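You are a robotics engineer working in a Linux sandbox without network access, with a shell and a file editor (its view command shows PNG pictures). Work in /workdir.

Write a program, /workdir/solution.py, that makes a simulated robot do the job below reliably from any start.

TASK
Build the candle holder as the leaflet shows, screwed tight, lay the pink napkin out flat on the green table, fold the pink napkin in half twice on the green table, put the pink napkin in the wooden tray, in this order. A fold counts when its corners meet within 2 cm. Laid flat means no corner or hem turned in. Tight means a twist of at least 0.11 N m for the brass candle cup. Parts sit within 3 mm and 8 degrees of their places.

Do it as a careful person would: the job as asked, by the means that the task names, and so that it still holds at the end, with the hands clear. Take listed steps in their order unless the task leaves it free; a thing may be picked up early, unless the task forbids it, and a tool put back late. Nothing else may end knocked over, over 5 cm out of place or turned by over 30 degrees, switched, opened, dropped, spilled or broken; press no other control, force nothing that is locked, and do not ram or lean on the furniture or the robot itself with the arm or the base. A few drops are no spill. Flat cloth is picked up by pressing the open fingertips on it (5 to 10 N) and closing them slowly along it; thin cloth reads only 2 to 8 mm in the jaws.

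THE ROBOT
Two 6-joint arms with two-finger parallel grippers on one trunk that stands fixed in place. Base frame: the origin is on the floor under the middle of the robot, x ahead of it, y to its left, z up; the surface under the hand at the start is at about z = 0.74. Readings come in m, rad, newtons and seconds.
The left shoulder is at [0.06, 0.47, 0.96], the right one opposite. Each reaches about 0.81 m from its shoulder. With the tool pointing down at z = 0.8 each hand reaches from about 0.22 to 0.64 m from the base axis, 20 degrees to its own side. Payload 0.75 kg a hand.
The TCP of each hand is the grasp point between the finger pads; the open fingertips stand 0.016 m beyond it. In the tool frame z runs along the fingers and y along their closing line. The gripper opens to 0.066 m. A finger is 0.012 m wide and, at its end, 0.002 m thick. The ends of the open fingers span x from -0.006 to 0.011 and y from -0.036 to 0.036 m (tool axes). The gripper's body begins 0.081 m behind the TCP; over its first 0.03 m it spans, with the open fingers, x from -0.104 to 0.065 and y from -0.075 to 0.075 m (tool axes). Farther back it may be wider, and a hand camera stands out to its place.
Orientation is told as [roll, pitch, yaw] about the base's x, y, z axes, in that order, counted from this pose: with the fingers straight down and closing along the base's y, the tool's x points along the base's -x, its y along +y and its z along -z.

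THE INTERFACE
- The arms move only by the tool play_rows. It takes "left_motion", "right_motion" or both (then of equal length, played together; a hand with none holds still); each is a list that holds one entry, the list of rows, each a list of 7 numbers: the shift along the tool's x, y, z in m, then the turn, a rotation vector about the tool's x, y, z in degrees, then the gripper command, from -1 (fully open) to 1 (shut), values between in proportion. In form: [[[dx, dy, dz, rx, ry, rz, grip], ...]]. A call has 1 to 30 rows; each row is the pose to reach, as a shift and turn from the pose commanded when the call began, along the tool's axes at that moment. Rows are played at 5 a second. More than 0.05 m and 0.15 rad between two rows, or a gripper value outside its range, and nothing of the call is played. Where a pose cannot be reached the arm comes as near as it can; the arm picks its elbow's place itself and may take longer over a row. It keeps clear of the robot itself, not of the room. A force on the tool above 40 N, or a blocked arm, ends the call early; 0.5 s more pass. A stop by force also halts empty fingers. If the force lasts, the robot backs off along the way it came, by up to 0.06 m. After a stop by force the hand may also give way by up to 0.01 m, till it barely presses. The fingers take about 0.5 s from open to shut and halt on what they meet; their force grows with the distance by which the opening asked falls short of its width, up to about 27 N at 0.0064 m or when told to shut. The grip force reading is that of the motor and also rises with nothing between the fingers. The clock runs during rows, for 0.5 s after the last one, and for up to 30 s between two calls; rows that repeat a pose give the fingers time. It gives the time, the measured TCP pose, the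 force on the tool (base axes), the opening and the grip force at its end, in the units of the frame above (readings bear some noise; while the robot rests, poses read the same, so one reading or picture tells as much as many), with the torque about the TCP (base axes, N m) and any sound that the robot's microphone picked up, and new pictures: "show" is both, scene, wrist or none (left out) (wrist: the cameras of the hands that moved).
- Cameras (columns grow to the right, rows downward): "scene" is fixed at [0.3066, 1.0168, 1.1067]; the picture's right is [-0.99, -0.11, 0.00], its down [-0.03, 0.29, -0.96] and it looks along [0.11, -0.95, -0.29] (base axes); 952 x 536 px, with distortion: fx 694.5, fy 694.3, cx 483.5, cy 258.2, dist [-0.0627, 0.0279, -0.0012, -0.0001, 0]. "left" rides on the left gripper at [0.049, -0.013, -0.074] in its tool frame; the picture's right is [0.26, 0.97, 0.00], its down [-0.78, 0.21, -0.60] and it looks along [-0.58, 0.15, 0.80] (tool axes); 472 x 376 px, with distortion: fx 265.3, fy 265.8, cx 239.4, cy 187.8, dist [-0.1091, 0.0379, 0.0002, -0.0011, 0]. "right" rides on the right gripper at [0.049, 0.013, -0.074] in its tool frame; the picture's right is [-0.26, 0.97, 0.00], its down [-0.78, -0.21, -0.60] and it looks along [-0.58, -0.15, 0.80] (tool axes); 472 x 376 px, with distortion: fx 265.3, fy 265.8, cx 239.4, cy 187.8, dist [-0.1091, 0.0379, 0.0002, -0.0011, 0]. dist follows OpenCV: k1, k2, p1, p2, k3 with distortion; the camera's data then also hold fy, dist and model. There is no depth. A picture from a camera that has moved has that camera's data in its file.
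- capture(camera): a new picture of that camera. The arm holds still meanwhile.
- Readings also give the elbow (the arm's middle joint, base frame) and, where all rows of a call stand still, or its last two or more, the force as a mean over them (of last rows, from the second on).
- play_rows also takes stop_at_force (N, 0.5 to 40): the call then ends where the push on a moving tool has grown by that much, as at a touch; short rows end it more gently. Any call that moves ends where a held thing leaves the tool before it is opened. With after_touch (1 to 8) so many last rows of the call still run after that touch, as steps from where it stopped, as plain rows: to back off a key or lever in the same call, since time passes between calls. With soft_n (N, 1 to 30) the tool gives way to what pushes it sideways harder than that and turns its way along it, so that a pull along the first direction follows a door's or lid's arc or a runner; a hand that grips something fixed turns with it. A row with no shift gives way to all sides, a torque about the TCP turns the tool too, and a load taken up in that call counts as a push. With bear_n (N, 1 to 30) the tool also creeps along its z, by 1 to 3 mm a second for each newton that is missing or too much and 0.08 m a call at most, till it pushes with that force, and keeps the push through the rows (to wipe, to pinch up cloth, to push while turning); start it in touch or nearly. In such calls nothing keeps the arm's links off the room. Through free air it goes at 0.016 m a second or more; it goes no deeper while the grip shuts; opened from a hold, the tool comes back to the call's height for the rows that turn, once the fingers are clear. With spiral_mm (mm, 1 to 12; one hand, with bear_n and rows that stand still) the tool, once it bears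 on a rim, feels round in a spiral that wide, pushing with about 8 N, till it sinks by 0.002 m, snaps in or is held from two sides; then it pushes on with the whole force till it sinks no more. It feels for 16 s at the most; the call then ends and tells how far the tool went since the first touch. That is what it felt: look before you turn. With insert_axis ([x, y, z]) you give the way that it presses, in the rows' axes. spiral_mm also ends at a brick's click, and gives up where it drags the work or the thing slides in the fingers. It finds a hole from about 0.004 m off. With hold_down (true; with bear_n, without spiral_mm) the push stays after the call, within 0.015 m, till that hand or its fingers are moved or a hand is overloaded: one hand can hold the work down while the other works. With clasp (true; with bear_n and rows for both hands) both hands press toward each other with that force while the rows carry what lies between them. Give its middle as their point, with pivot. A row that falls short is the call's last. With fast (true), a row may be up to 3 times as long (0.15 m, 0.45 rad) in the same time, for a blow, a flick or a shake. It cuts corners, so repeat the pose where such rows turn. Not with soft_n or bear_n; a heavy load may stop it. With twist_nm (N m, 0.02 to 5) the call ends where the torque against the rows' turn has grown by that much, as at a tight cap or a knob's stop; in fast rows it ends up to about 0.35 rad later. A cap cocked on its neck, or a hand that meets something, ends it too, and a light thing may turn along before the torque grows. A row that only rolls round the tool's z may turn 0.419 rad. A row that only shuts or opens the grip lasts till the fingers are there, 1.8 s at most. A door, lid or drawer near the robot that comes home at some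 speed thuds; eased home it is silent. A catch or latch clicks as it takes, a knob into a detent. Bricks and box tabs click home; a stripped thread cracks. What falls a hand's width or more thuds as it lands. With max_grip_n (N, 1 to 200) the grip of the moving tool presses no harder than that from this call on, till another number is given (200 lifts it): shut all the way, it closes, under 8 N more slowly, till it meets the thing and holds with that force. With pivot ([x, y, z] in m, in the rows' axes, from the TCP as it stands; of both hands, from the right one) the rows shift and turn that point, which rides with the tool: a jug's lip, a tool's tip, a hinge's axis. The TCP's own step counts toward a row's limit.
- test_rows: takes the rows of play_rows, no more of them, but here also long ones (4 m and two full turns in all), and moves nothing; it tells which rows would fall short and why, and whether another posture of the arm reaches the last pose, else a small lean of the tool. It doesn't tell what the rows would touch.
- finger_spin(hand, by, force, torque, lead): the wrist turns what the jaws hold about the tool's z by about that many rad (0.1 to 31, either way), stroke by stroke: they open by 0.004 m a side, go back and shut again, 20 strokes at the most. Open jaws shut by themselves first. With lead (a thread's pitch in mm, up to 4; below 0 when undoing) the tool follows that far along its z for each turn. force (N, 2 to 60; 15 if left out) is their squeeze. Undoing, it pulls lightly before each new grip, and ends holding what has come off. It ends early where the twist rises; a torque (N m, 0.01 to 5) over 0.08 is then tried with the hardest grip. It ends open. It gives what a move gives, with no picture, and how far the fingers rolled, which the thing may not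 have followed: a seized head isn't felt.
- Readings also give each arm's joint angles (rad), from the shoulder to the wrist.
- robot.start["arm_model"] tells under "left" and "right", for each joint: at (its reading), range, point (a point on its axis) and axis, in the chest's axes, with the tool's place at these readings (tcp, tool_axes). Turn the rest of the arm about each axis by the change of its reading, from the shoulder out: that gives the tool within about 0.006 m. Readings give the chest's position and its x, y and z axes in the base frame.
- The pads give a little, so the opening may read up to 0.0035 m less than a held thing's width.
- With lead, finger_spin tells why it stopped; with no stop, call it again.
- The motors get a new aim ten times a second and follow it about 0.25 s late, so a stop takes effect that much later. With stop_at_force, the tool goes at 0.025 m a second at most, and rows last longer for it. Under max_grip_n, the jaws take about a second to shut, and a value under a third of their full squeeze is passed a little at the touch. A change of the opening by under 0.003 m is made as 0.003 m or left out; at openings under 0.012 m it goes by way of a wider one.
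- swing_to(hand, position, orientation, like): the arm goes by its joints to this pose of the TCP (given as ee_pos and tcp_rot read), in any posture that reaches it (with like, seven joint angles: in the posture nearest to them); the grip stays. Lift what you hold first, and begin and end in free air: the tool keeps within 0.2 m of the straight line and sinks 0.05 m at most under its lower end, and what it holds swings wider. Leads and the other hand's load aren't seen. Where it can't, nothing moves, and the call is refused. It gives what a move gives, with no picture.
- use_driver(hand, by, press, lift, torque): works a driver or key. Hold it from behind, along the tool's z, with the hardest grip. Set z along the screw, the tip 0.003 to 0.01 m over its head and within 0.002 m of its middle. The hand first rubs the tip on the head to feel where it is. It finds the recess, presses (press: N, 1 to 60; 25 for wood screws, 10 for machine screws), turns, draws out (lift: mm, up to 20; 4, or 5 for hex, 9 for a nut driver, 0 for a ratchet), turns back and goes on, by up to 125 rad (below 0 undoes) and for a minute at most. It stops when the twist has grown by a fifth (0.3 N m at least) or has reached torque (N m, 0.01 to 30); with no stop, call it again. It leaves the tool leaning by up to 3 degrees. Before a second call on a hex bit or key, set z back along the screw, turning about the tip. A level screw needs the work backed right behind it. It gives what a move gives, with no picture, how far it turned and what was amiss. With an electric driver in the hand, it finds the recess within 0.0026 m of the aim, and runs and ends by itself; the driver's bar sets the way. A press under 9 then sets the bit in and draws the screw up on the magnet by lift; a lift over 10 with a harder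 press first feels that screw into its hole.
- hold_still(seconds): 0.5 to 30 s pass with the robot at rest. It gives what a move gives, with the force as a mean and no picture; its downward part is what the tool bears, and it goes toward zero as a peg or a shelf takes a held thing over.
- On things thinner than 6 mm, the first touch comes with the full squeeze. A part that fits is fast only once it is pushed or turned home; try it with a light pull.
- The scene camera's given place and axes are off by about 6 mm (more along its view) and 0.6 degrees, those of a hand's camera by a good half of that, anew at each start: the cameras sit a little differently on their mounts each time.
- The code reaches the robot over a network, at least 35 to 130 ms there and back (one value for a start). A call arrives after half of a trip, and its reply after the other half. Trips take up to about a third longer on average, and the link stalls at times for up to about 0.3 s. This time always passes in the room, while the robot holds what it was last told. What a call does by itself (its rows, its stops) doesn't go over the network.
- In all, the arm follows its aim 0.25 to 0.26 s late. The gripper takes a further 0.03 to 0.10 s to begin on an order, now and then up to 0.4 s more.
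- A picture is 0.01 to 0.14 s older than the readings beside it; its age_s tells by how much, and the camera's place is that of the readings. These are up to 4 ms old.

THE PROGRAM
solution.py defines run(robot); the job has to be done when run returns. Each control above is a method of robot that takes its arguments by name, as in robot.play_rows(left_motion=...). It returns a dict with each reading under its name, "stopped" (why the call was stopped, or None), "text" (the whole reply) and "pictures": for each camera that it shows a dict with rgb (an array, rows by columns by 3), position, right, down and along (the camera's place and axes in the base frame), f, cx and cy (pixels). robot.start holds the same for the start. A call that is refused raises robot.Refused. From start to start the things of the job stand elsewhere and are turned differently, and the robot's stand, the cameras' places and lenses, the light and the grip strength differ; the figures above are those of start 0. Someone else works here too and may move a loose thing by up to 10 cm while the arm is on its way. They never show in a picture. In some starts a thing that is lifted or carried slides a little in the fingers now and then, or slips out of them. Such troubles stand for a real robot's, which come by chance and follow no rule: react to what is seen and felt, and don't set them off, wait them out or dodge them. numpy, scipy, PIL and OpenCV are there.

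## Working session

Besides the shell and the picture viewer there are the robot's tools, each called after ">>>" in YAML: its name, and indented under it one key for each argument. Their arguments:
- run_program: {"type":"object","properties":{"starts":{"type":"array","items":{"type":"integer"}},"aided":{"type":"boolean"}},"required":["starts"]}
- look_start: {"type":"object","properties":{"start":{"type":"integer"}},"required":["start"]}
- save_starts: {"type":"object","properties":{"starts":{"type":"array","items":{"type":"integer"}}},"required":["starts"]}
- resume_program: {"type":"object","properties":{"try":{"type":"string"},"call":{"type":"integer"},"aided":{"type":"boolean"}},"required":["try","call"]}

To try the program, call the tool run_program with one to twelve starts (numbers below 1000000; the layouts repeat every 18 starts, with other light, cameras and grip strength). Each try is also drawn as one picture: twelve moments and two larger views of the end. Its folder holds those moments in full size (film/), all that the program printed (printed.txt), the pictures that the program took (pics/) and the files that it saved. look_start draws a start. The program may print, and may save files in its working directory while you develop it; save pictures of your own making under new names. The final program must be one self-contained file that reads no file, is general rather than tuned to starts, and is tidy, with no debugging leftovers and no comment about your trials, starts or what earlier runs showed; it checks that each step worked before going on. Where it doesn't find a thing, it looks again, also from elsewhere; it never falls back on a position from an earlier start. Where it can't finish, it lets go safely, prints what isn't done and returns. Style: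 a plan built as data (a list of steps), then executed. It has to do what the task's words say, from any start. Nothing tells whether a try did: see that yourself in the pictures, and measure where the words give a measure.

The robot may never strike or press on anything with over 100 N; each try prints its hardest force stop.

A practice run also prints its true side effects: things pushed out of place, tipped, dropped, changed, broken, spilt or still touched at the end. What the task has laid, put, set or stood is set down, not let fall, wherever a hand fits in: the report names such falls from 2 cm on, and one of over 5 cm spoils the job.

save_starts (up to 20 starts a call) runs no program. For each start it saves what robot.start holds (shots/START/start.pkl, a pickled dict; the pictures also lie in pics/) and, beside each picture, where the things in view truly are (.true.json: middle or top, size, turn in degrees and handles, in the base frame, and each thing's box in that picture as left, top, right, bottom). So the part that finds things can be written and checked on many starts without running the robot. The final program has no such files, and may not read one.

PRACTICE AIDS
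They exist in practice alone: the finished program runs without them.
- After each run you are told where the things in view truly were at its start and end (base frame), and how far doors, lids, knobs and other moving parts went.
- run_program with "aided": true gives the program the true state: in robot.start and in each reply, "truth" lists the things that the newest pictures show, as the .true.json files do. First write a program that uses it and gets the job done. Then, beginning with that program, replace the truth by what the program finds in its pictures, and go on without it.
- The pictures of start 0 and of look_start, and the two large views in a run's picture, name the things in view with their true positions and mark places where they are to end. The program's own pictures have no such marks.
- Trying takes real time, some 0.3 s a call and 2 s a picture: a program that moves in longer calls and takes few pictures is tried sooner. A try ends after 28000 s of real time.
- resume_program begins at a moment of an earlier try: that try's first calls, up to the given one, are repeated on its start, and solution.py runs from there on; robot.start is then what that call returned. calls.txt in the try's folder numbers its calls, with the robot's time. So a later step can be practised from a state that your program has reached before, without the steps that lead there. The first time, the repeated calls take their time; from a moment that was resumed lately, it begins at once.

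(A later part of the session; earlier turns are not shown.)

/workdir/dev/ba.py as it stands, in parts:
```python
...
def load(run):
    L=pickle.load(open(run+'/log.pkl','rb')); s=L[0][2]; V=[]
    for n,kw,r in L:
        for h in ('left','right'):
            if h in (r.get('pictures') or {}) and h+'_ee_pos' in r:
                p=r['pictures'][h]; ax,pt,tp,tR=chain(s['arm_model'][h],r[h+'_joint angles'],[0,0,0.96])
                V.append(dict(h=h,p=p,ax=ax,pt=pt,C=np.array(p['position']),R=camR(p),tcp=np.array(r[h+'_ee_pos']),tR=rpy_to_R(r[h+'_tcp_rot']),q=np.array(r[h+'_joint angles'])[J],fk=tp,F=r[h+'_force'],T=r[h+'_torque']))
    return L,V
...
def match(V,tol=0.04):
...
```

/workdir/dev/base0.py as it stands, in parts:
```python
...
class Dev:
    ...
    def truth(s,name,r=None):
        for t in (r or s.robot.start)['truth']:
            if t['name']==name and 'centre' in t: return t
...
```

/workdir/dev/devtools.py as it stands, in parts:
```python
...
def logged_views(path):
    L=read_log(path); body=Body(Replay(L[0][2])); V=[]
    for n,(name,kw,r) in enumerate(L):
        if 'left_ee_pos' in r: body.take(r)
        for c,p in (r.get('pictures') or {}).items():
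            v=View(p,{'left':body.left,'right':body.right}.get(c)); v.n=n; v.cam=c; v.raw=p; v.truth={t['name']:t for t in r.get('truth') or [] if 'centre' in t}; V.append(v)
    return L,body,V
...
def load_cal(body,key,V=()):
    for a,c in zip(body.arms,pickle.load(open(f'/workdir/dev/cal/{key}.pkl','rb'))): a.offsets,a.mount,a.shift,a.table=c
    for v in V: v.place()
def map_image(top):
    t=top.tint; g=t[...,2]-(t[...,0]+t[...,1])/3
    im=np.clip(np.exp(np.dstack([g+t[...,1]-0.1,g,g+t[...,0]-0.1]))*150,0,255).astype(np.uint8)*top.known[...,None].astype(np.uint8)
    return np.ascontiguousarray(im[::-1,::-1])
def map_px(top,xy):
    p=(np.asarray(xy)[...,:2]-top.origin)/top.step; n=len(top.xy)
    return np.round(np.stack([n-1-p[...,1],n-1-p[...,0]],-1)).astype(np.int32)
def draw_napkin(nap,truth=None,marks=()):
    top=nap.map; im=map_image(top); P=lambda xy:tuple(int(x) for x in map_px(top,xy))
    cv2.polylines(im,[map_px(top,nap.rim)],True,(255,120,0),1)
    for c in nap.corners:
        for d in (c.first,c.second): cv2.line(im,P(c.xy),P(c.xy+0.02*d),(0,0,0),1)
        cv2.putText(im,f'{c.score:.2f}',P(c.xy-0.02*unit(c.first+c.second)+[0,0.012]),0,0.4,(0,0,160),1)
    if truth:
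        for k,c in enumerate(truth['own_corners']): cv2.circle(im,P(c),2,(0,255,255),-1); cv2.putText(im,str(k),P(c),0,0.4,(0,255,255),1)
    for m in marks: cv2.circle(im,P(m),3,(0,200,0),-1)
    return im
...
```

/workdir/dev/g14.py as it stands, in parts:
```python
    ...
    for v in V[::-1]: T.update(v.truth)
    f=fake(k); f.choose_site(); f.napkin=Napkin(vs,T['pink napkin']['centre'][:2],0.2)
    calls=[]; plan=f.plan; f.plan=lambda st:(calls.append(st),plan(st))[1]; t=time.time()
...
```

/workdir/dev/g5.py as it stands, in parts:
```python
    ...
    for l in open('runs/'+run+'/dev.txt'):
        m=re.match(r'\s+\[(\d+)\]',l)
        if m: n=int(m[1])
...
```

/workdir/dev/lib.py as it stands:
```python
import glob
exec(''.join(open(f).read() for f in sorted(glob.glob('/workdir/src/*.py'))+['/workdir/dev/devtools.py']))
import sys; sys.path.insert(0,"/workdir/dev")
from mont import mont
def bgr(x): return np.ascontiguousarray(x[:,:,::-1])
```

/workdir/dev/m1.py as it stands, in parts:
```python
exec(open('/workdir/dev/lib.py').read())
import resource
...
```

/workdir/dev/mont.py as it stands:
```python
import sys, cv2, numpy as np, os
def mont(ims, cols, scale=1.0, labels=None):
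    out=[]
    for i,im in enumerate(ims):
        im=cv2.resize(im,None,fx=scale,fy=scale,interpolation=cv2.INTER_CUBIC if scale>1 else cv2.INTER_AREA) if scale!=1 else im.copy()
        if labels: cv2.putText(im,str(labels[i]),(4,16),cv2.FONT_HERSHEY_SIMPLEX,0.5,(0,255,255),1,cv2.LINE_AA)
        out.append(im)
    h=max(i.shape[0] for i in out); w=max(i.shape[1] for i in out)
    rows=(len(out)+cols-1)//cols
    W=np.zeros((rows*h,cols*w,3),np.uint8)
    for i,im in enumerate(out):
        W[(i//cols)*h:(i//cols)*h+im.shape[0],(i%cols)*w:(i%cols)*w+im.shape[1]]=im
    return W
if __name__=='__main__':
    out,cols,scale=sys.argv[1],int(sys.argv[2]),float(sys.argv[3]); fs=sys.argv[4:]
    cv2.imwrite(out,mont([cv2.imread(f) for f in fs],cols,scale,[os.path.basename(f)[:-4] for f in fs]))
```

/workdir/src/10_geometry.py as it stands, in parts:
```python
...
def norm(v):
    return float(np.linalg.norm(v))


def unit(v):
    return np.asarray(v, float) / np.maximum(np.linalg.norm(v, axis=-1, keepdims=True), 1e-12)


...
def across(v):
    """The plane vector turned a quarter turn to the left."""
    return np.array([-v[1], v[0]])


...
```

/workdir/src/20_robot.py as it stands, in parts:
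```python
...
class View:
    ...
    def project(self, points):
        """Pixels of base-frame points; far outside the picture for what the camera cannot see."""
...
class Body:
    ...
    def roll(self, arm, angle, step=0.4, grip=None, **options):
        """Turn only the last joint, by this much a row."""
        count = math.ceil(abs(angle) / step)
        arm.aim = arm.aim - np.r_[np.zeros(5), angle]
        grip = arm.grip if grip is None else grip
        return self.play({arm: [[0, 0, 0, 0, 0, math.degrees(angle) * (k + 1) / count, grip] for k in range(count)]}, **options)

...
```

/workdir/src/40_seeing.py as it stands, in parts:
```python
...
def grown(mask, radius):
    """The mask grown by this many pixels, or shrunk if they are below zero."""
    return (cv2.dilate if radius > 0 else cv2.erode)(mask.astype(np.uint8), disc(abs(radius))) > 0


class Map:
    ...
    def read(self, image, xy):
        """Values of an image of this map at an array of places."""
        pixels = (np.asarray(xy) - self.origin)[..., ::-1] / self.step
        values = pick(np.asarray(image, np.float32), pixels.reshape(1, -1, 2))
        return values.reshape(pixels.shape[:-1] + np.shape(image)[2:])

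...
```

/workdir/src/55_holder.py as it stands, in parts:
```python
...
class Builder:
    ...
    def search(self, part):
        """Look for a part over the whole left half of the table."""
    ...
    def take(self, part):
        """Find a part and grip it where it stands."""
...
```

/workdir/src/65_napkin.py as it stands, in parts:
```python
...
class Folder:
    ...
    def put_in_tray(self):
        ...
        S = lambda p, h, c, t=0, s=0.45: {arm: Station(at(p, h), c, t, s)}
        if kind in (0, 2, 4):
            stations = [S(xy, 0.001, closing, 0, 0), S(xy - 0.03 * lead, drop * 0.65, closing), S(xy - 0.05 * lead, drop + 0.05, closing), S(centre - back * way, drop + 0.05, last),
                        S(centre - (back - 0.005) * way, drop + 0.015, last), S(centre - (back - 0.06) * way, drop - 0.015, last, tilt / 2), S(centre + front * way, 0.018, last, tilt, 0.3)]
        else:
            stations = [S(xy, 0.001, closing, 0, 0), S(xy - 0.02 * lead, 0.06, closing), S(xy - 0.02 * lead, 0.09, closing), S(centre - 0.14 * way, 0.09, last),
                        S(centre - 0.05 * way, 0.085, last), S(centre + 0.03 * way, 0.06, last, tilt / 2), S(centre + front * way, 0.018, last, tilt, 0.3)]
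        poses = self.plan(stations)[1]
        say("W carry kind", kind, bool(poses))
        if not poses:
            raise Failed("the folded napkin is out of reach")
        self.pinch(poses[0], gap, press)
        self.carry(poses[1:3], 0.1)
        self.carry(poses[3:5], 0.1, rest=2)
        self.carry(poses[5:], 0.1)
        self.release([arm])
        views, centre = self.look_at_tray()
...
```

```bash
cd /workdir; pkill -f 'free -m'; sort -n v/mem.txt | tail -1; cat > dev/n.sh <<'EOF'
#!/bin/bash
# compact cloth log
grep -hE '^(W (sweep|pinch|square|fold|tug|AGAIN|tray|carry |site)|LOOK)' /workdir/runs/$1/dev.txt | sed -n '/W site/,$p' | sed 's/np.float64//g; s/array//g; s/  */ /g; s/\b0\.0/.0/g; s/\. / /g; s/\.\]/]/g; s/, /,/g; s/^W //; s/rt [0-9]* area//; s/True//' | grep -v 'not got' | cut -c1-${W:-150}
EOF
chmod +x dev/n.sh; for s in 3 8; do echo == $s; W=62 dev/n.sh 038_start$s; done
```

```text
2503
== 3
site (([0.462,0 ]),.0)
LOOK 406  0.286 [147 179 161 126] [181 245] [244 179]  0.28 0.
sweep -1 271 0 [0.4125 .0411] [ 0.4017 -0.1291]
pinch [9,14] [.0025,.0015] [.0019,.0015]
LOOK 427  0.686 [256 286 294 265] [367 409] [302 306]  0.67 0.
sweep 1 284 0 [0.5358 0.1512] [ 0.5698 -.0661]
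pinch [14,13] [.0,.0019] [.0,.0019]
LOOK 441  0.719 [260 288 293 265] [374 406] [305 306]  0.71 0.
sweep 1 284 0 [0.5369 0.1437] [ 0.5821 -.0681]
pinch [11,16] [.0,.0022] [.0,.0022]
LOOK 455  0.74 [256 289 298 266] [385 398] [311 307]  0.73 0.7
sweep 1 277 0 [0.5338 0.1283] [ 0.5907 -.0804]
pinch [14,14] [.0062,.0025] [.0015,.0022]
LOOK 475  0.893 [265 281 309 301] [395 421] [323 318]  0.89 0.
sweep -1 321 0 [0.3366 0.1271] [ 0.3111 -0.1267]
pinch [11,14] [.0,.0015] [.0,.0015]
LOOK 489  0.868 [270 280 294 297] [386 419] [308 324]  0.87 0.
sweep -1 295 0 [0.3206 0.1098] [ 0.3051 -0.1247]
pinch [14,13] [.0,.0071] [.0,.0019]
LOOK 503  0.868 [289 265 293 297] [389 419] [314 317]  0.87 0.
sweep -1 293 0 [0.3126 0.1046] [ 0.303 -0.1267]
pinch [11,10] [.0015,.0019] [.0015,.0019]
LOOK 524  0.947 [298 301 311 297] [414 439] [324 325]  0.94 0.
square 1 0.2 (([0.4525,.0024]),.024298387036605227)
LOOK 536  0.947 [303 302 309 303] [431 430] [322 318]  0.95 0.
square 0 0.2 (([0.4532,.0037]),.014668208410543709)
LOOK 546  0.948 [308 301 310 306] [425 441] [322 321]  0.94 0.
square 1 0.2 (([0.4562,.0036]),.009111884920254566)
LOOK 558  0.952 [305 300 310 307] [432 433] [323 319]  0.95 0.
square 1 0.2 (([0.4542,.0058]),.006512005591203714)
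LOOK 570  0.946 [305 301 310 304] [430 432] [321 319]  0.95 0.
sweep 1 319 0 [0.5998 0.137 ] [ 0.609 -0.1186]
pinch [13,12] [.0015,.0] [.0015,.0]
LOOK 584  0.898 [300 298 308 287] [413 431] [319 307]  0.9 0.7
sweep 1 302 0 [0.5912 0.1495] [ 0.6143 -.0927]
pinch [16,12] [.0059,.0015] [.0015,.0015]
LOOK 604  0.93 [296 289 307 309] [413 436] [319 318]  0.92 0.7
sweep -1 314 0 [0.3295 0.1265] [ 0.3126 -0.1288]
pinch [11,11] [.0012,.0025] [.0012,.0019]
LOOK 625  0.443 [215 276 269 114] [315 271] [298 269]  0.42 0.
sweep -1 296 0 [0.3733 .0991] [0.589 .0043]
pinch [10,7] [.0087,.0019] [.0019,.0019]
LOOK 646  0.355 [192 307 241 87] [260 281] [210 310] False 0.3
LOOK 649  0.378 [214 301 255 80] [274 285] [233 310]  0.39 0.7
sweep 1 318 0 [0.426 .0813] [ 0.4266 -.071 ]
pinch [10,13] [.0015,.0] [.0015,.0]
LOOK 663  0.393 [203 308 193 125] [263 292] [219 320]  0.41 0.
sweep 1 300 0 [ 0.4933 -.007 ] [ 0.3134 -0.1418]
pinch [14,12] [.0065,.0053] [.0015,.0019]
LOOK 683  0.852 [280 272 299 282] [400 400] [317 307]  0.85 0.
sweep -1 276 0 [0.3181 .0954] [ 0.333 -0.122]
pinch [9,14] [.0,.0019] [.0,.0019]
LOOK 697  0.837 [281 263 300 289] [393 408] [314 305]  0.82 0.
sweep -1 266 0 [0.3178 .0837] [ 0.3226 -0.1276]
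pinch [16,13] [.0143,.0146] [.0,.0019]
== 8
site (([0.412,0 ]),.0)
LOOK 328  0.372 [212 141 160 195] [244 252] [223 223]  0.36 0.
sweep -1 324 0 [ 0.3051 -.0552] [ 0.3852 -0.2406]
pinch [15,15] [.0018,.0024] [.0018,.0024]
LOOK 349  0.951 [308 311 292 311] [438 426] [314 326]  0.95 0.
square 0 0.6 (([ 0.4016,-.0049]),-.04971932430457279)
LOOK 361  0.955 [311 310 300 311] [432 439] [317 325]  0.96 0.
square 1 0.6 (([ 0.4041,-.0024]),-.03996823351165118)
LOOK 373  0.986 [313 313 312 313] [444 440] [320 323]  0.98 0.
fold (([ 0.4036,-.0015]),-.031668080535175) (([ 0.425,-.065]),
pinch [14,14] [.0021,.0038] [.0021,.0021]
LOOK 390  0.503 [158 315 155 312] [351 349] [162 327]  0.52 0.
fold (([ 0.4314,-.0682]),1.2671361745593912) (([ 0.385,-.07 ])
pinch [15,14] [.0028,.0105] [.0024,.0101]
LOOK 407  0.284 [161 130 160 163] [235 197] [181 219]  0.3 0.7
AGAIN the quarters of the napkin do not meet
LOOK 410  0.282 [163 130 160 161] [235 197] [180 218]  0.3 0.7
sweep 1 279 0 [0.4019 .0271] [ 0.4345 -0.1416]
pinch [14,16] [.0053,.0059] [.0021,.0018]
LOOK 430  0.534 [276 142 167 261] [274 303] [276 283]  0.58 0.
sweep -1 290 0 [0.348 .0854] [ 0.4744 -.0835]
pinch [13,18] [.0018,.0053] [.0018,.0]
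LOOK 444  0.581 [260 268 172 197] [293 328] [290 276]  0.59 0.
sweep -1 283 0 [0.3486 .0938] [ 0.4697 -.0883]
pinch [18,11] [.0021,.0021] [.0021,.0021]
LOOK 464  0.876 [255 316 307 287] [395 427] [323 324] False 0.
LOOK 467  0.984 [296 299 308 313] [418 441] [323 333]  0.96 0.
square 1 0.2 (([0.3978,.0048]),.057230166985790774)
LOOK 479  0.959 [292 296 313 319] [437 425] [320 328]  0.95 0.
square 0 0.2 (([0.3974,.0096]),.045885012003695214)
LOOK 489  1.0 [302 311 313 308] [441 430] [325 325]  1.0 0.747
square 0 0.2 (([0.4049,.005 ]),.011097215802838387)
LOOK 501  0.99 [304 307 314 300] [435 430] [324 325]  0.98 0.7
square 0 0.2 (([0.4098,.0065]),-.002397523731820325)
LOOK 513  0.972 [305 303 309 299] [427 432] [327 324]  0.96 0.
sweep 1 314 0 [0.5694 0.1402] [ 0.5627 -0.1101]
pinch [10,12] [.0,.0018] [.0,.0018]
LOOK 527  0.95 [306 305 307 285] [424 427] [327 317]  0.95 0.7
sweep 1 297 0 [0.5754 0.1231] [ 0.5517 -0.1132]
pinch [12,12] [.0,.0053] [.0,.0018]
LOOK 541  0.937 [305 302 308 286] [428 421] [320 317]  0.93 0.
sweep 1 294 0 [0.5774 0.1075] [ 0.5512 -0.1279]
pinch [12,11] [.0066,.0018] [.0021,.0018]
LOOK 561  0.982 [305 304 311 294] [430 429] [324 328]  0.98 0.
sweep -1 305 0 [0.2583 0.1303] [ 0.2717 -0.1207]
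pinch [15,13] [.0059,.0018] [.0018,.0018]
LOOK 581  1.001 [310 321 311 292] [443 429] [327 325]  0.99 0.
square 0 0.2 (([ 0.4097,-.0021]),-.0073835717098147124)
LOOK 591  0.99 [304 316 311 297] [437 431] [325 328]  0.99 0.7
square 0 0.2 (([0.4116,.0033]),.00611507774304613)
LOOK 603  0.981 [307 314 309 295] [434 432] [325 328]  0.97 0.
square 0 0.2 (([0.4158,.0057]),.004747432792203049)
LOOK 615  0.979 [304 313 309 296] [434 431] [325 329]  0.98 0.
square 0 0.2 (([0.4167,.0104]),.004290664520710532)
LOOK 627  0.977 [305 313 308 296] [433 432] [325 329]  0.95 0.
sweep 1 279 0 [0.5756 0.1139] [ 0.5726 -0.1083]
pinch [11,17] [.0021,.0056] [.0018,.0018]
LOOK 647  0.893 [280 303 305 280] [411 413] [311 321]  0.89 0.
sweep -1 315 0 [0.2951 0.1662] [ 0.2887 -.0899]
pinch [16,12] [.0063,.0018] [.0014,.0018]
LOOK 667  0.957 [297 304 306 291] [434 413] [314 323]  0.94 0.
square 0 0.2 (([0.3984,.0084]),-.005876353007537584)
LOOK 679  0.982 [310 309 312 302] [438 434] [320 329]  0.97 0.
fold (([0.3986,.0174]),.00650632798597961) (([ 0.425,-.065]),-
pinch [12,12] [.0024,.0053] [.0021,.0018]
LOOK 696  0.495 [160 314 157 309] [346 352] [171 326]  0.5 0.7
fold (([ 0.4358,-.0647]),1.246778838028771) (([ 0.385,-.07 ]),
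pinch [12,20] [.0024,.0035] [.0024,.0032]
LOOK 713  0.252 [151 138 149 154] [217 201] [168 165]  0.26 0.
tray (([ 0.4498,-0.4339]),.022774598386517256) (([ 0.447,-0.43
carry kind 5 
pinch [22] [.0056] [.0021]
LOOK 737  0.272 [168 145 145 158] [213 223] [171 180]  0.26 0.
```

```bash
cd /workdir; cat dev/g8.py; grep -h '^W pinch' runs/038_start*/dev.txt | wc -l; grep -h 'not got' runs/038_start*/dev.txt | wc -l; python3 dev/g8.py 6 '038_start3'
```

```text
import sys; sys.path.insert(0,'/workdir/dev')
from lib import *
import glob
fs=[]
for r in sys.argv[2:]: fs+=sorted(glob.glob(f'runs/{r}/nap*.png'))
ims=[cv2.imread(f) for f in fs]
cv2.imwrite('v/a.png',mont(ims,int(sys.argv[1]),1500/600/int(sys.argv[1]),[f[5:-4].replace('_start','s').replace('/nap',' ') for f in fs]))
163
60
```

View /workdir/v/a.png

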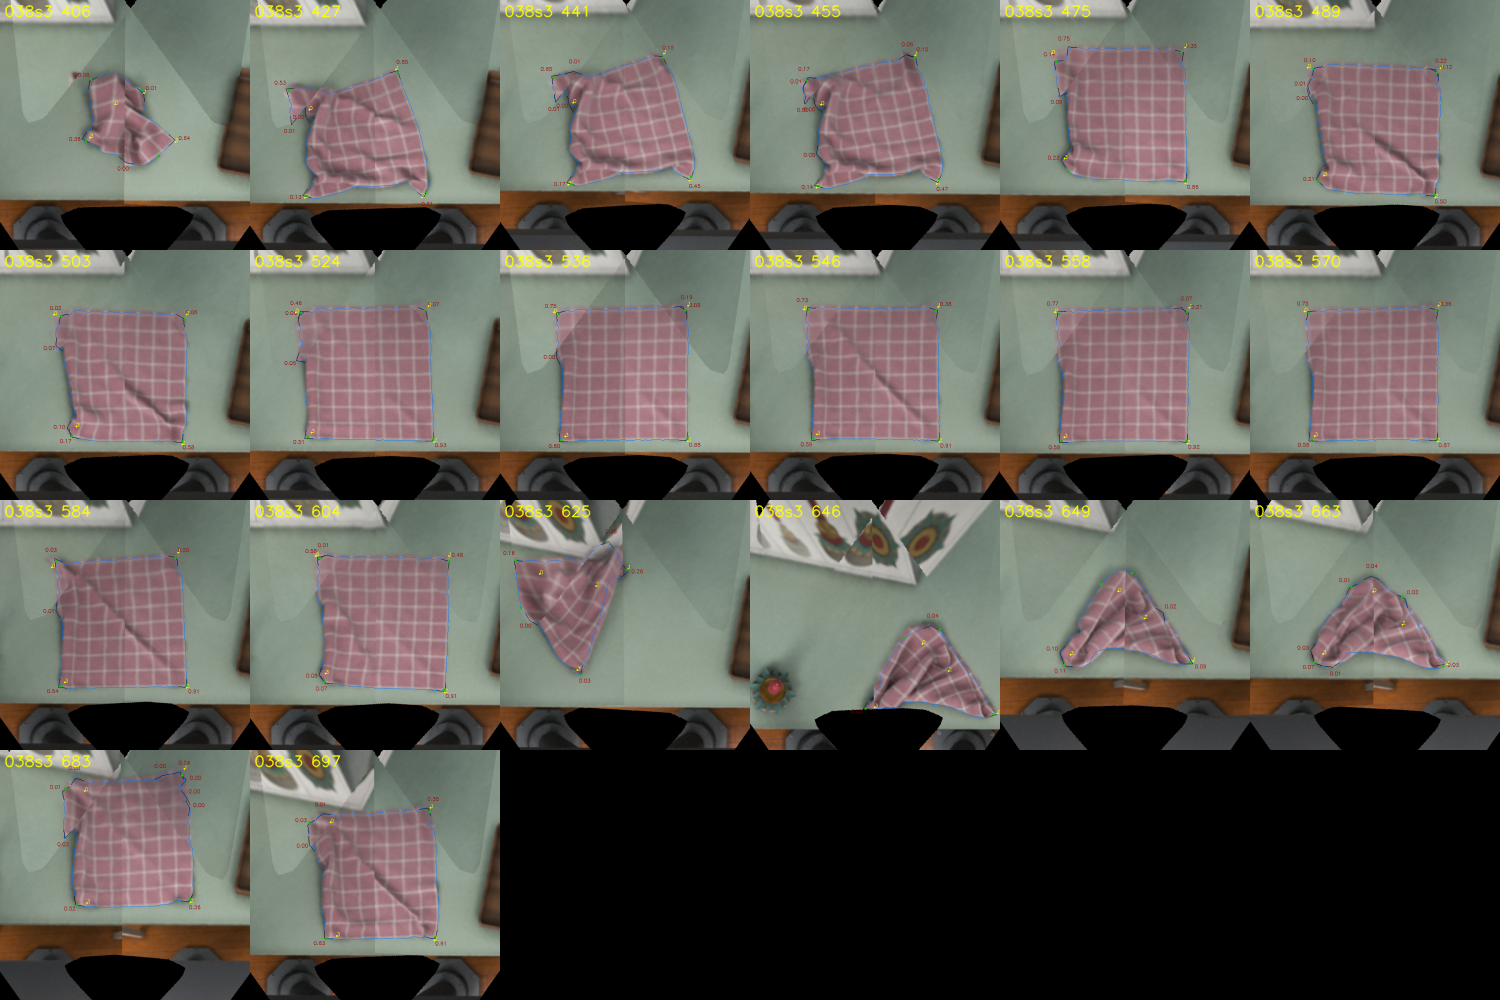

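```bash
cd /workdir; cat > dev/p1.py <<'EOF'
"""collect all pinches of a batch: finger places on the previous map"""
exec(open('/workdir/dev/lib.py').read())
import re,glob
out=[]
for d in sorted(glob.glob(f'runs/{sys.argv[1]}_start*')):
    txt=open(d+'/dev.txt').read().split('\n'); ev=[]; n=0; look=None; kind=None
    for l in txt:
        m=re.match(r'\s+\[(\d+)\]',l)
        if m: n=int(m[1])
        if l.startswith('LOOK'): look=int(l.split()[1])
        if l.startswith(('W sweep','W fold','W carry kind')): kind=' '.join(l.split()[1:3])[:8]
        if l.startswith('W pinch'): ev.append((n,look,kind,eval('['+l[8:].replace('] [','],[')+']')))
    if not ev: continue
    L,b,V=logged_views(d); load_cal(b,d.split('start')[1],V); byn={v.n:v for v in V}
    for n,look,kind,(f,w0,w1) in ev:
        vs=[byn[look-1],byn[look]]; T=vs[1].truth.get('pink napkin') or vs[0].truth.get('pink napkin')
        arms=b.arms if len(f)==2 else [b.right]
        for k,a in enumerate(arms):
            a.read(L[n-3][2]); pos,rot=a.pose; tip=a.tip; wd=a.width; F=a.force.copy(); a.read(L[n-2][2]); tip2=a.tip; F2=a.force.copy()
            top=Map(vs,tip,0.06,step=0.0005); im=map_image(top)
            for s in (1,-1):
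                cv2.line(im,*[tuple(int(x) for x in map_px(top,tip+rot@[x,s*wd/2,0])) for x in(-0.002,0.008)],(0,255,0) if w1[k]>0.0008 else (0,0,255),2)
            cv2.circle(im,tuple(int(x) for x in map_px(top,tip2+rot@[0.003,0,0])),2,(255,0,0),-1)
            if T:
                for c in T['own_corners']: cv2.circle(im,tuple(int(x) for x in map_px(top,c)),3,(0,255,255),-1)
            out.append(dict(run=d[5:],n=n,kind=kind,arm=a.name,w0=w0[k],w1=w1[k],F=F,F2=F2,tip=tip,tip2=tip2,rot=rot,wd=wd,im=im,corners=T and np.array(T['own_corners'])))
pickle.dump(out,open('v/pinches.pkl','wb'))
EOF
python3 dev/p1.py 038; cat > dev/p2.py <<'EOF'
exec(open('/workdir/dev/lib.py').read())
P=[p for p in pickle.load(open('v/pinches.pkl','rb')) if p['kind'].startswith('sweep')]
for p in P:
    p['ok']=p['w1']>0.0008; p['lean']=math.asin(p['rot'][2,0]); p['tilt']=math.asin(p['rot'][2,1]); p['z']=p['tip'][2]-TABLE_Z; p['dz']=p['tip2'][2]-p['tip'][2]; p['f']=p['F'][2]; p['f2']=p['F2'][2]; p['side']=np.linalg.norm((p['tip2']-p['tip'])[:2]); p['atilt']=abs(p['tilt']); p['alean']=abs(p['lean'])
for key in ('kind','arm','run'):
    print(key,{k:f"{sum(not p['ok'] for p in P if p[key]==k)}/{sum(1 for p in P if p[key]==k)}" for k in sorted({p[key] for p in P})})
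for key in ('lean','alean','atilt','z','dz','f','f2','side','wd'):
    s=sorted(P,key=lambda p:p[key]); print(key,[(round(float(np.mean([p[key] for p in c])),4),sum(not p['ok'] for p in c)) for c in np.array_split(np.array(s),6)],len(s)//6)
B=[p for p in P if not p['ok']]
cv2.imwrite('v/a.png',mont([p['im'] for p in B],11,0.6,[p['run'][9:]+' '+str(p['n'])+p['arm'][0] for p in B]))
EOF
python3 dev/p2.py
```

```text
kind {'sweep -1': '32/150', 'sweep 1': '34/132'}
arm {'left': '32/141', 'right': '34/141'}
run {'038_start10': '4/22', '038_start11': '9/52', '038_start12': '10/32', '038_start13': '5/30', '038_start15': '9/36', '038_start17': '8/42', '038_start3': '8/30', '038_start6': '10/18', '038_start8': '3/20'}
lean [(-0.5612, 13), (-0.2311, 6), (-0.0167, 13), (-0.0025, 12), (0.0007, 19), (0.1629, 3)] 47
alean [(0.0007, 18), (0.0025, 13), (0.0063, 10), (0.0998, 7), (0.2891, 8), (0.5769, 10)] 47
atilt [(0.0004, 12), (0.0013, 11), (0.0024, 12), (0.0036, 9), (0.0053, 10), (0.0091, 12)] 47
z [(-0.0011, 19), (0.0001, 6), (0.001, 14), (0.002, 7), (0.0033, 11), (0.0066, 9)] 47
dz [(-0.0006, 21), (-0.0001, 9), (-0.0, 10), (0.0001, 9), (0.0002, 6), (0.0004, 11)] 47
f [(7.7043, 17), (10.083, 11), (11.6149, 11), (13.5213, 9), (16.0638, 5), (21.3532, 13)] 47
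f2 [(8.1855, 13), (10.4762, 14), (11.64, 10), (13.1951, 9), (15.3479, 8), (20.5306, 12)] 47
side [(0.0005, 20), (0.0011, 9), (0.0016, 13), (0.0024, 10), (0.0034, 9), (0.0073, 5)] 47
wd [(0.0346, 10), (0.0347, 6), (0.0348, 9), (0.035, 8), (0.035, 17), (0.0351, 16)] 47
```

View /workdir/v/a.png

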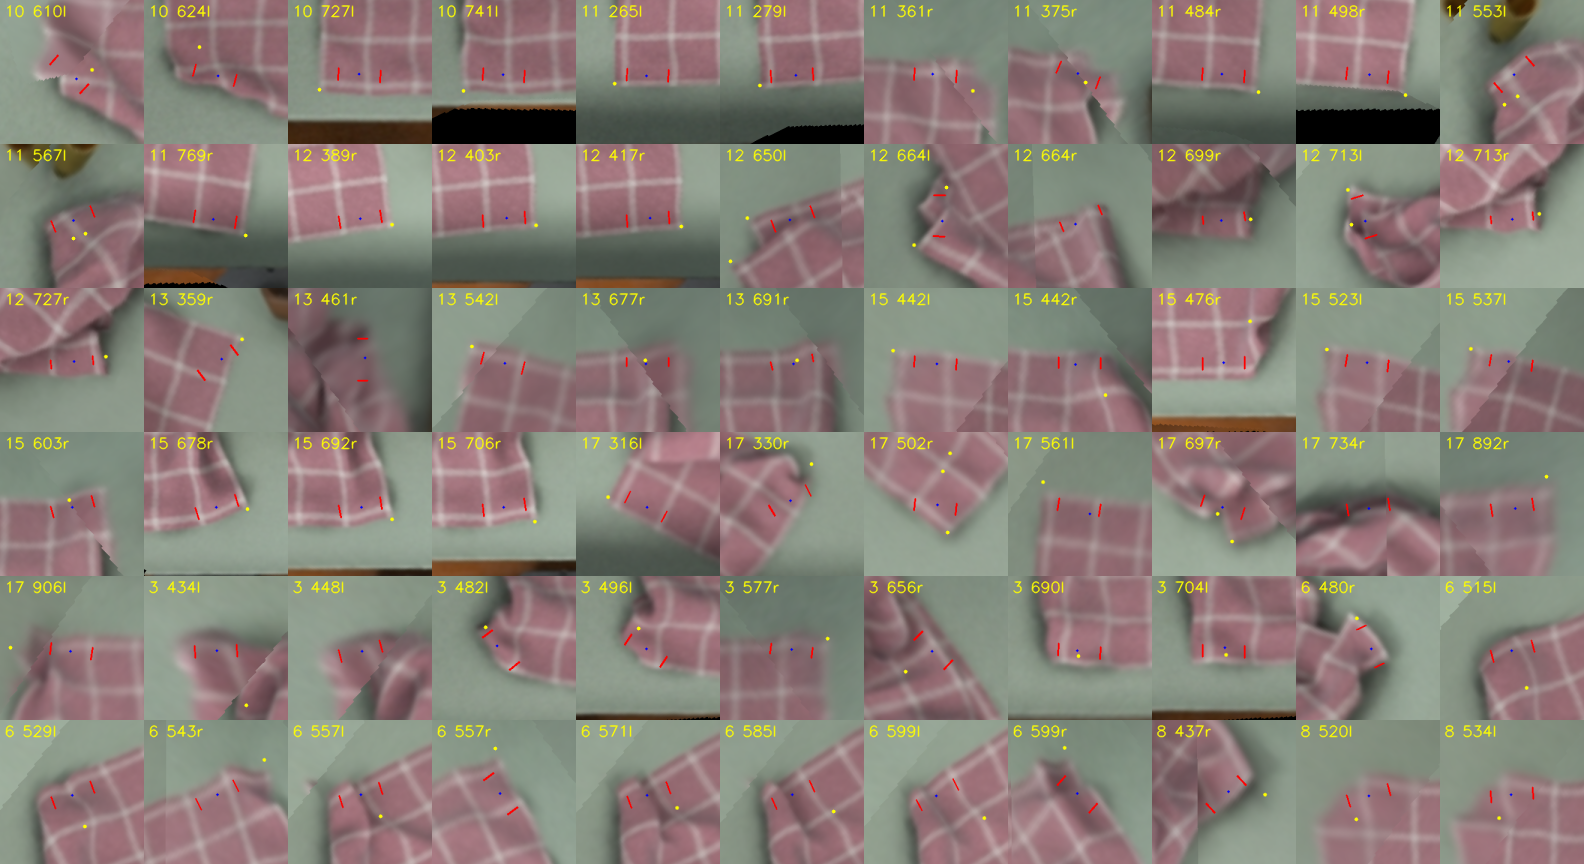

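```bash
cd /workdir; cat > dev/p3.py <<'EOF'
exec(open('/workdir/dev/lib.py').read())
A=pickle.load(open('v/pinches.pkl','rb'))
print([(p['kind'][:5],p['w0'],p['w1']) for p in A if not p['kind'].startswith('sweep') and p['w1']<0.0012])
P=[p for p in A if p['kind'].startswith('sweep')]
rows=[]
for p in P:
    im=p['im'].astype(np.float32); m=(im[...,2]>im[...,1]*1.08)|(im.max(2)>250); m=grown(grown(m,3),-3)[::-1,::-1]
    c=p['tip']+p['rot']@[0.003,0,0]; cl=unit(p['rot'][:2,1]); nx=across(cl)
    def reach(d,o=np.zeros(2)):
        s=np.arange(0,0.055,0.0005); px=((c[:2]+o-p['tip'][:2]+s[:,None]*d+0.06)/0.0005).astype(int).clip(0,239); v=m[px[:,0],px[:,1]]
        return s[np.argmin(v)] if not v.all() else 0.06
    u=min(reach(cl),reach(-cl)); v=min(reach(nx),reach(-nx))
    if p['corners'] is None: continue
    k=np.linalg.norm(p['corners'][:,:2]-c[:2],axis=1).argmin(); tc=p['corners'][k]; d=tc[:2]-c[:2]
    flat=tc[2]<0.7425 and abs(abs(d@cl)-u)<0.009 and abs(abs(d@nx)-v)<0.009
    rows.append((flat,u,v,abs(d@cl),abs(d@nx),p['w1']>0.0008,p['w0'],k))
R=np.array(rows,float); F=R[R[:,0]>0]
print(len(F),len(R),'fail flat',1-F[:,5].mean(),'other',1-R[R[:,0]==0][:,5].mean())
for name,j in (('u',1),('v',2),('tu',3),('tv',4)):
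    s=F[np.argsort(F[:,j])]; print(name,[(round(c[:,j].mean()*1000),int((1-c[:,5]).sum())) for c in np.array_split(s,8)],len(s)//8)
for k in range(4):
    s=F[F[:,7]==k]; s=s[np.argsort(s[:,1])]; print(k,' '.join(f"{r[1]*1000:.0f}/{r[2]*1000:.0f}{'X' if not r[5] else '+' if r[6]>0.004 else ''}" for r in s))
EOF
python3 dev/p3.py
```

```text
[]
94 282 fail flat 0.24468085106382975 other 0.22872340425531912
u [(22, 2), (26, 5), (27, 2), (28, 4), (29, 2), (31, 2), (33, 2), (36, 4)] 11
v [(7, 0), (9, 6), (9, 3), (10, 2), (11, 2), (13, 4), (14, 4), (17, 2)] 11
tu [(21, 2), (25, 4), (27, 3), (28, 2), (29, 2), (31, 0), (33, 7), (36, 3)] 11
tv [(4, 1), (7, 3), (8, 6), (10, 2), (12, 2), (14, 4), (15, 3), (18, 2)] 11
0 10/18 26/10+ 27/9 27/18+ 27/16+ 29/11+ 29/9 30/14 31/17+ 32/15+ 32/14+ 34/14+ 34/18+ 41/18
1 23/10+ 24/12 24/13+ 26/15+ 26/6 26/12+ 27/11+ 28/14X 28/15X 28/14 28/10X 28/12+ 29/14+ 29/13+ 29/12 30/14 30/7+ 31/10 31/8 31/16+ 32/8 32/8X 32/9 32/10 32/17X 34/8X 34/16X 34/14X 34/8 36/9 42/13X
2 24/10 24/9+ 25/10X 25/9X 26/8X 26/8 26/12+ 26/10+ 26/10+ 26/9X 26/9 27/9 27/9+ 28/10+ 28/5+ 28/10X 28/7 28/10+ 30/7+ 30/12X 31/10 32/18 34/12
3 20/11 21/11X 21/14+ 22/10 23/14X 24/10+ 25/14X 25/8X 26/10 26/8+ 27/10X 28/8+ 28/8X 28/12+ 28/14+ 31/7 31/7+ 32/12X 32/8+ 32/10+ 32/12X 34/10 34/8+ 34/10 34/10 35/9+
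```

```bash
cd /workdir; cat > dev/p4.py <<'EOF'
"""fold results from the logs"""
import sys,glob,re,numpy as np
for d in sorted(glob.glob(f'/workdir/runs/{sys.argv[1]}_start*')):
    L=[l for l in open(d+'/dev.txt').read().split('\n') if l.startswith(('LOOK','W fold','W carry kind','W STEP','W pinch'))]; last=None; pend=None; step=''
    for l in L:
        if l.startswith('W STEP'): step=l[7:]
        elif l.startswith('W pinch'): pin=l[l.index(']')+2:]
        elif l.startswith('LOOK'):
            m=re.search(r'(True|False) ([\d.]+) ([\d.]+) (\[\[.*)',l)
            if not m: continue
            cur=(int(l.split()[1]),float(m[2]),np.array(eval(m[4]),float),' '.join(l[l.index('area')+5:m.start()].replace('.]',']').replace('. ',' ').split()))
            if pend:
                c=cur[2]; D=np.linalg.norm(c[:,None]-c,axis=-1); b=last[2]
                if pend=='F1': print(d[-2:].replace('t',''),last[0],'flat',last[1],np.linalg.norm(b-np.roll(b,1,0),axis=1).round().astype(int),b[:,2].astype(int),'F1',np.sort(D[np.triu_indices(4,1)])[:2].round(),cur[3])
                else: print('    ',pend,cur[0],D[np.triu_indices(4,1)].round().astype(int),c[:,2].astype(int),cur[3],pin)
                pend=None
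            last=cur
        elif l.startswith('W fold'): pend='F2' if 'again' in step else 'F1'
        else: pend='C'+l.split()[3]
EOF
python3 dev/p4.py 038
```

```text
10 480 flat 0.97 [315 324 323 314] [7 1 4 9] F1 [14. 25.] 0.483 [155 304 153 314] [353 338] [161 326]
     F2 514 [15 47 13 35 10 41] [12  1  1  2] 0.265 [153 138 149 156] [224 196] [173 186] [0.0093, 0.0067] [0.0029, 0.0023]
10 769 flat 0.99 [323 326 323 312] [2 1 6 6] F1 [ 4. 11.] 0.518 [161 305 157 319] [352 349] [170 328]
     F2 803 [14 12 27  4 35 33] [4 2 5 1] 0.264 [157 151 157 162] [227 216] [180 167] [0.0058, 0.0075] [0.0026, 0.0026]
     C0 828 [ 18 165 174 166 169  64] [48 46  6  6] 0.302 [148 149 187 201] [281 193] [201 221] [0.002] [0.0017]
11 52 flat 0.97 [321 317 318 317] [6 1 6 1] F1 [5. 7.] 0.508 [156 315 154 316] [355 348] [165 329]
11 525 flat 0.96 [295 306 314 311] [11 13  2 17] F1 [ 14. 121.] 0.328 [183 138 115 264] [213 267] [171 294]
12 457 flat 1.0 [328 318 322 327] [1 2 9 2] F1 [ 4. 13.] 0.512 [161 318 156 309] [351 351] [164 327]
     F2 491 [ 52  61  58 103 108  31] [1 1 1 5] 0.29 [191 156 152 139] [248 200] [195 193] [0.0116, 0.0076] [0.0112, 0.0028]
12 606 flat 0.97 [319 326 311 319] [3 2 7 4] F1 [ 6. 11.] 0.505 [160 320 150 312] [359 344] [163 334]
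     F2 640 [ 97  61  39  61 133  87] [1 5 1 1] 0.294 [143 170 154 138] [230 193] [226 188] [0.0516, 0.051] [0.0098, 0.0044]
13 397 flat 1.0 [322 324 324 322] [6 1 1 4] F1 [5. 9.] 0.481 [151 308 153 305] [336 348] [158 328]
     F2 431 [37 30 29  7 65 58] [5 1 1 1] 0.269 [143 139 152 182] [239 192] [182 186] [0.0097, 0.0065] [0.0032, 0.0025]
17 437 flat 0.98 [316 325 320 318] [ 1  4 10  2] F1 [18. 45.] 0.49 [160 304 150 297] [350 325] [164 330]
     F2 472 [ 19 150 134 146 128  23] [3 1 1 1] 0.327 [187 155 170 153] [254 215] [214 203] [0.0105, 0.0021] [0.0102, 0.0019]
17 632 flat 0.97 [317 319 316 286] [6 4 1 4] F1 [ 9. 10.] 0.487 [155 316 156 304] [346 347] [161 328]
     F2 667 [ 71 101  40  32  60  91] [ 8  7 12  1] 0.297 [192 155 157 136] [237 216] [199 195] [0.0078, 0.006] [0.0065, 0.0022]
8 373 flat 0.98 [322 324 323 321] [3 1 1 3] F1 [2. 9.] 0.503 [158 315 155 312] [351 349] [162 327]
     F2 407 [ 30  69  95  81 121  63] [1 1 1 1] 0.284 [161 130 160 163] [235 197] [181 219] [0.0028, 0.0105] [0.0024, 0.0101]
8 679 flat 0.97 [293 321 318 290] [2 1 1 1] F1 [ 2. 36.] 0.495 [160 314 157 309] [346 352] [171 326]
     F2 713 [18 17 34 19 38 35] [ 1  1 16  3] 0.252 [151 138 149 154] [217 201] [168 165] [0.0024, 0.0035] [0.0024, 0.0032]
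     C5 737 [22 28 48 21 46 38] [ 6  7 24  8] 0.272 [168 145 145 158] [213 223] [171 180] [0.0056] [0.0021]
```

```bash
cd /workdir; cat > dev/p5.py <<'EOF'
"""montage of crops: run:n ..."""
exec(open('/workdir/dev/lib.py').read())
cols=int(sys.argv[2]); half=int(sys.argv[3]); ims=[]; names=[]
for a in sys.argv[4:]:
    s,n=a.split(':'); im=cv2.imread(f'runs/{sys.argv[1]}_start{s}/nap{int(n):03d}.png')
    m=(im[...,0]==255)&(im[...,1]==120); ys,xs=np.nonzero(m); cy,cx=(ys.min()+ys.max())//2,(xs.min()+xs.max())//2
    im=cv2.copyMakeBorder(im,300,300,300,300,0); ims.append(im[cy+300-half:cy+300+half,cx+300-half:cx+300+half]); names.append(a)
cv2.imwrite('v/a.png',mont(ims,cols,min(1.0,1400/cols/2/half),names))
EOF
python3 dev/p5.py 038 5 135 10:514 10:803 12:491 12:640 13:431 17:472 17:667 8:407 8:713 8:737
```

```text
(no output)
```

View /workdir/v/a.png

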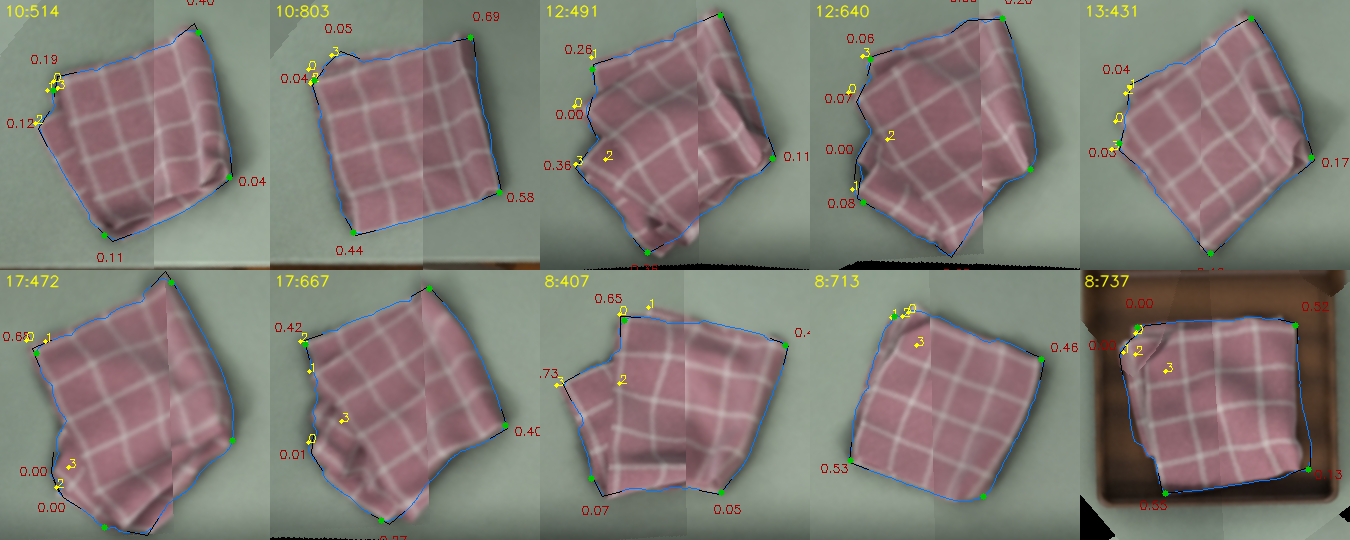

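```bash
cd /workdir; cat > dev/p6.py <<'EOF'
"""scene pictures before a look: run:n ..."""
exec(open('/workdir/dev/lib.py').read())
ims=[]; names=[]
for a in sys.argv[3:]:
    s,n=a.split(':'); L,b,V=logged_views(f'runs/{sys.argv[1]}_start{s}'); load_cal(b,s,V)
    for v in [v for v in V if v.cam=='scene' and v.n<int(n)][-int(sys.argv[2]):]:
        T=v.truth['pink napkin']; x,y=v.project(np.array(T['centre'])+[0,0,0.03]).astype(int); im=cv2.resize(bgr(v.rgb)[y-70:y+70,x-90:x+90],None,fx=2,fy=2,interpolation=cv2.INTER_CUBIC)
        ims.append(im); names.append(f'{s}:{v.n}'); b.take(L[v.n-1][2])
        print(s,v.n,[[round(x*1000) for x in (c[0],c[1],c[2]-TABLE_Z)] for c in T['own_corners']],[((a.tip-at((0,0)))*1000).round().astype(int).tolist() for a in b.arms],[a.rot[:,2].round(1).tolist() for a in b.arms])
cv2.imwrite('v/a.png',mont(ims,4,1,names))
EOF
python3 dev/p6.py 038 2 8:407 13:431 12:491 10:803
```

```text
8 399 [[493, 53, 9], [499, 19, 25], [398, 49, 15], [441, 110, 1]] [[373, 85, 158], [497, 39, 159]] [[0.4, -0.2, -0.9], [0.1, 0.6, -0.8]]
8 401 [[467, -2, 1], [475, -30, 1], [399, -2, 2], [397, 60, 1]] [[310, -102, 17], [426, -145, 6]] [[0.3, -0.1, -1.0], [-0.1, 0.5, -0.8]]
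13 423 [[342, 257, 12], [387, 250, 23], [383, 256, 23], [327, 245, 1]] [[374, 255, 155], [265, 195, 163]] [[-0.0, -0.0, -1.0], [0.4, 0.5, -0.8]]
13 425 [[389, 202, 5], [424, 188, 1], [418, 192, 1], [361, 206, 1]] [[469, 82, 16], [360, 23, 19]] [[-0.2, -0.0, -1.0], [0.2, 0.5, -0.9]]
12 483 [[358, 271, 12], [388, 255, 24], [331, 190, 1], [299, 272, 1]] [[377, 259, 154], [266, 191, 162]] [[-0.2, -0.1, -1.0], [0.2, 0.5, -0.8]]
12 485 [[395, 205, 1], [445, 189, 1], [343, 175, 1], [338, 205, 9]] [[468, 82, 17], [353, 21, 14]] [[-0.1, -0.0, -1.0], [0.3, 0.4, -0.9]]
10 795 [[485, 261, 26], [465, 268, 27], [463, 275, 32], [493, 246, 47]] [[463, 255, 157], [326, 211, 156]] [[0.0, -0.0, -1.0], [0.4, 0.6, -0.7]]
10 797 [[505, 193, 3], [491, 191, 2], [493, 191, 4], [519, 171, 1]] [[518, 66, 17], [380, 28, 11]] [[0.3, 0.2, -0.9], [0.5, 0.2, -0.8]]
```

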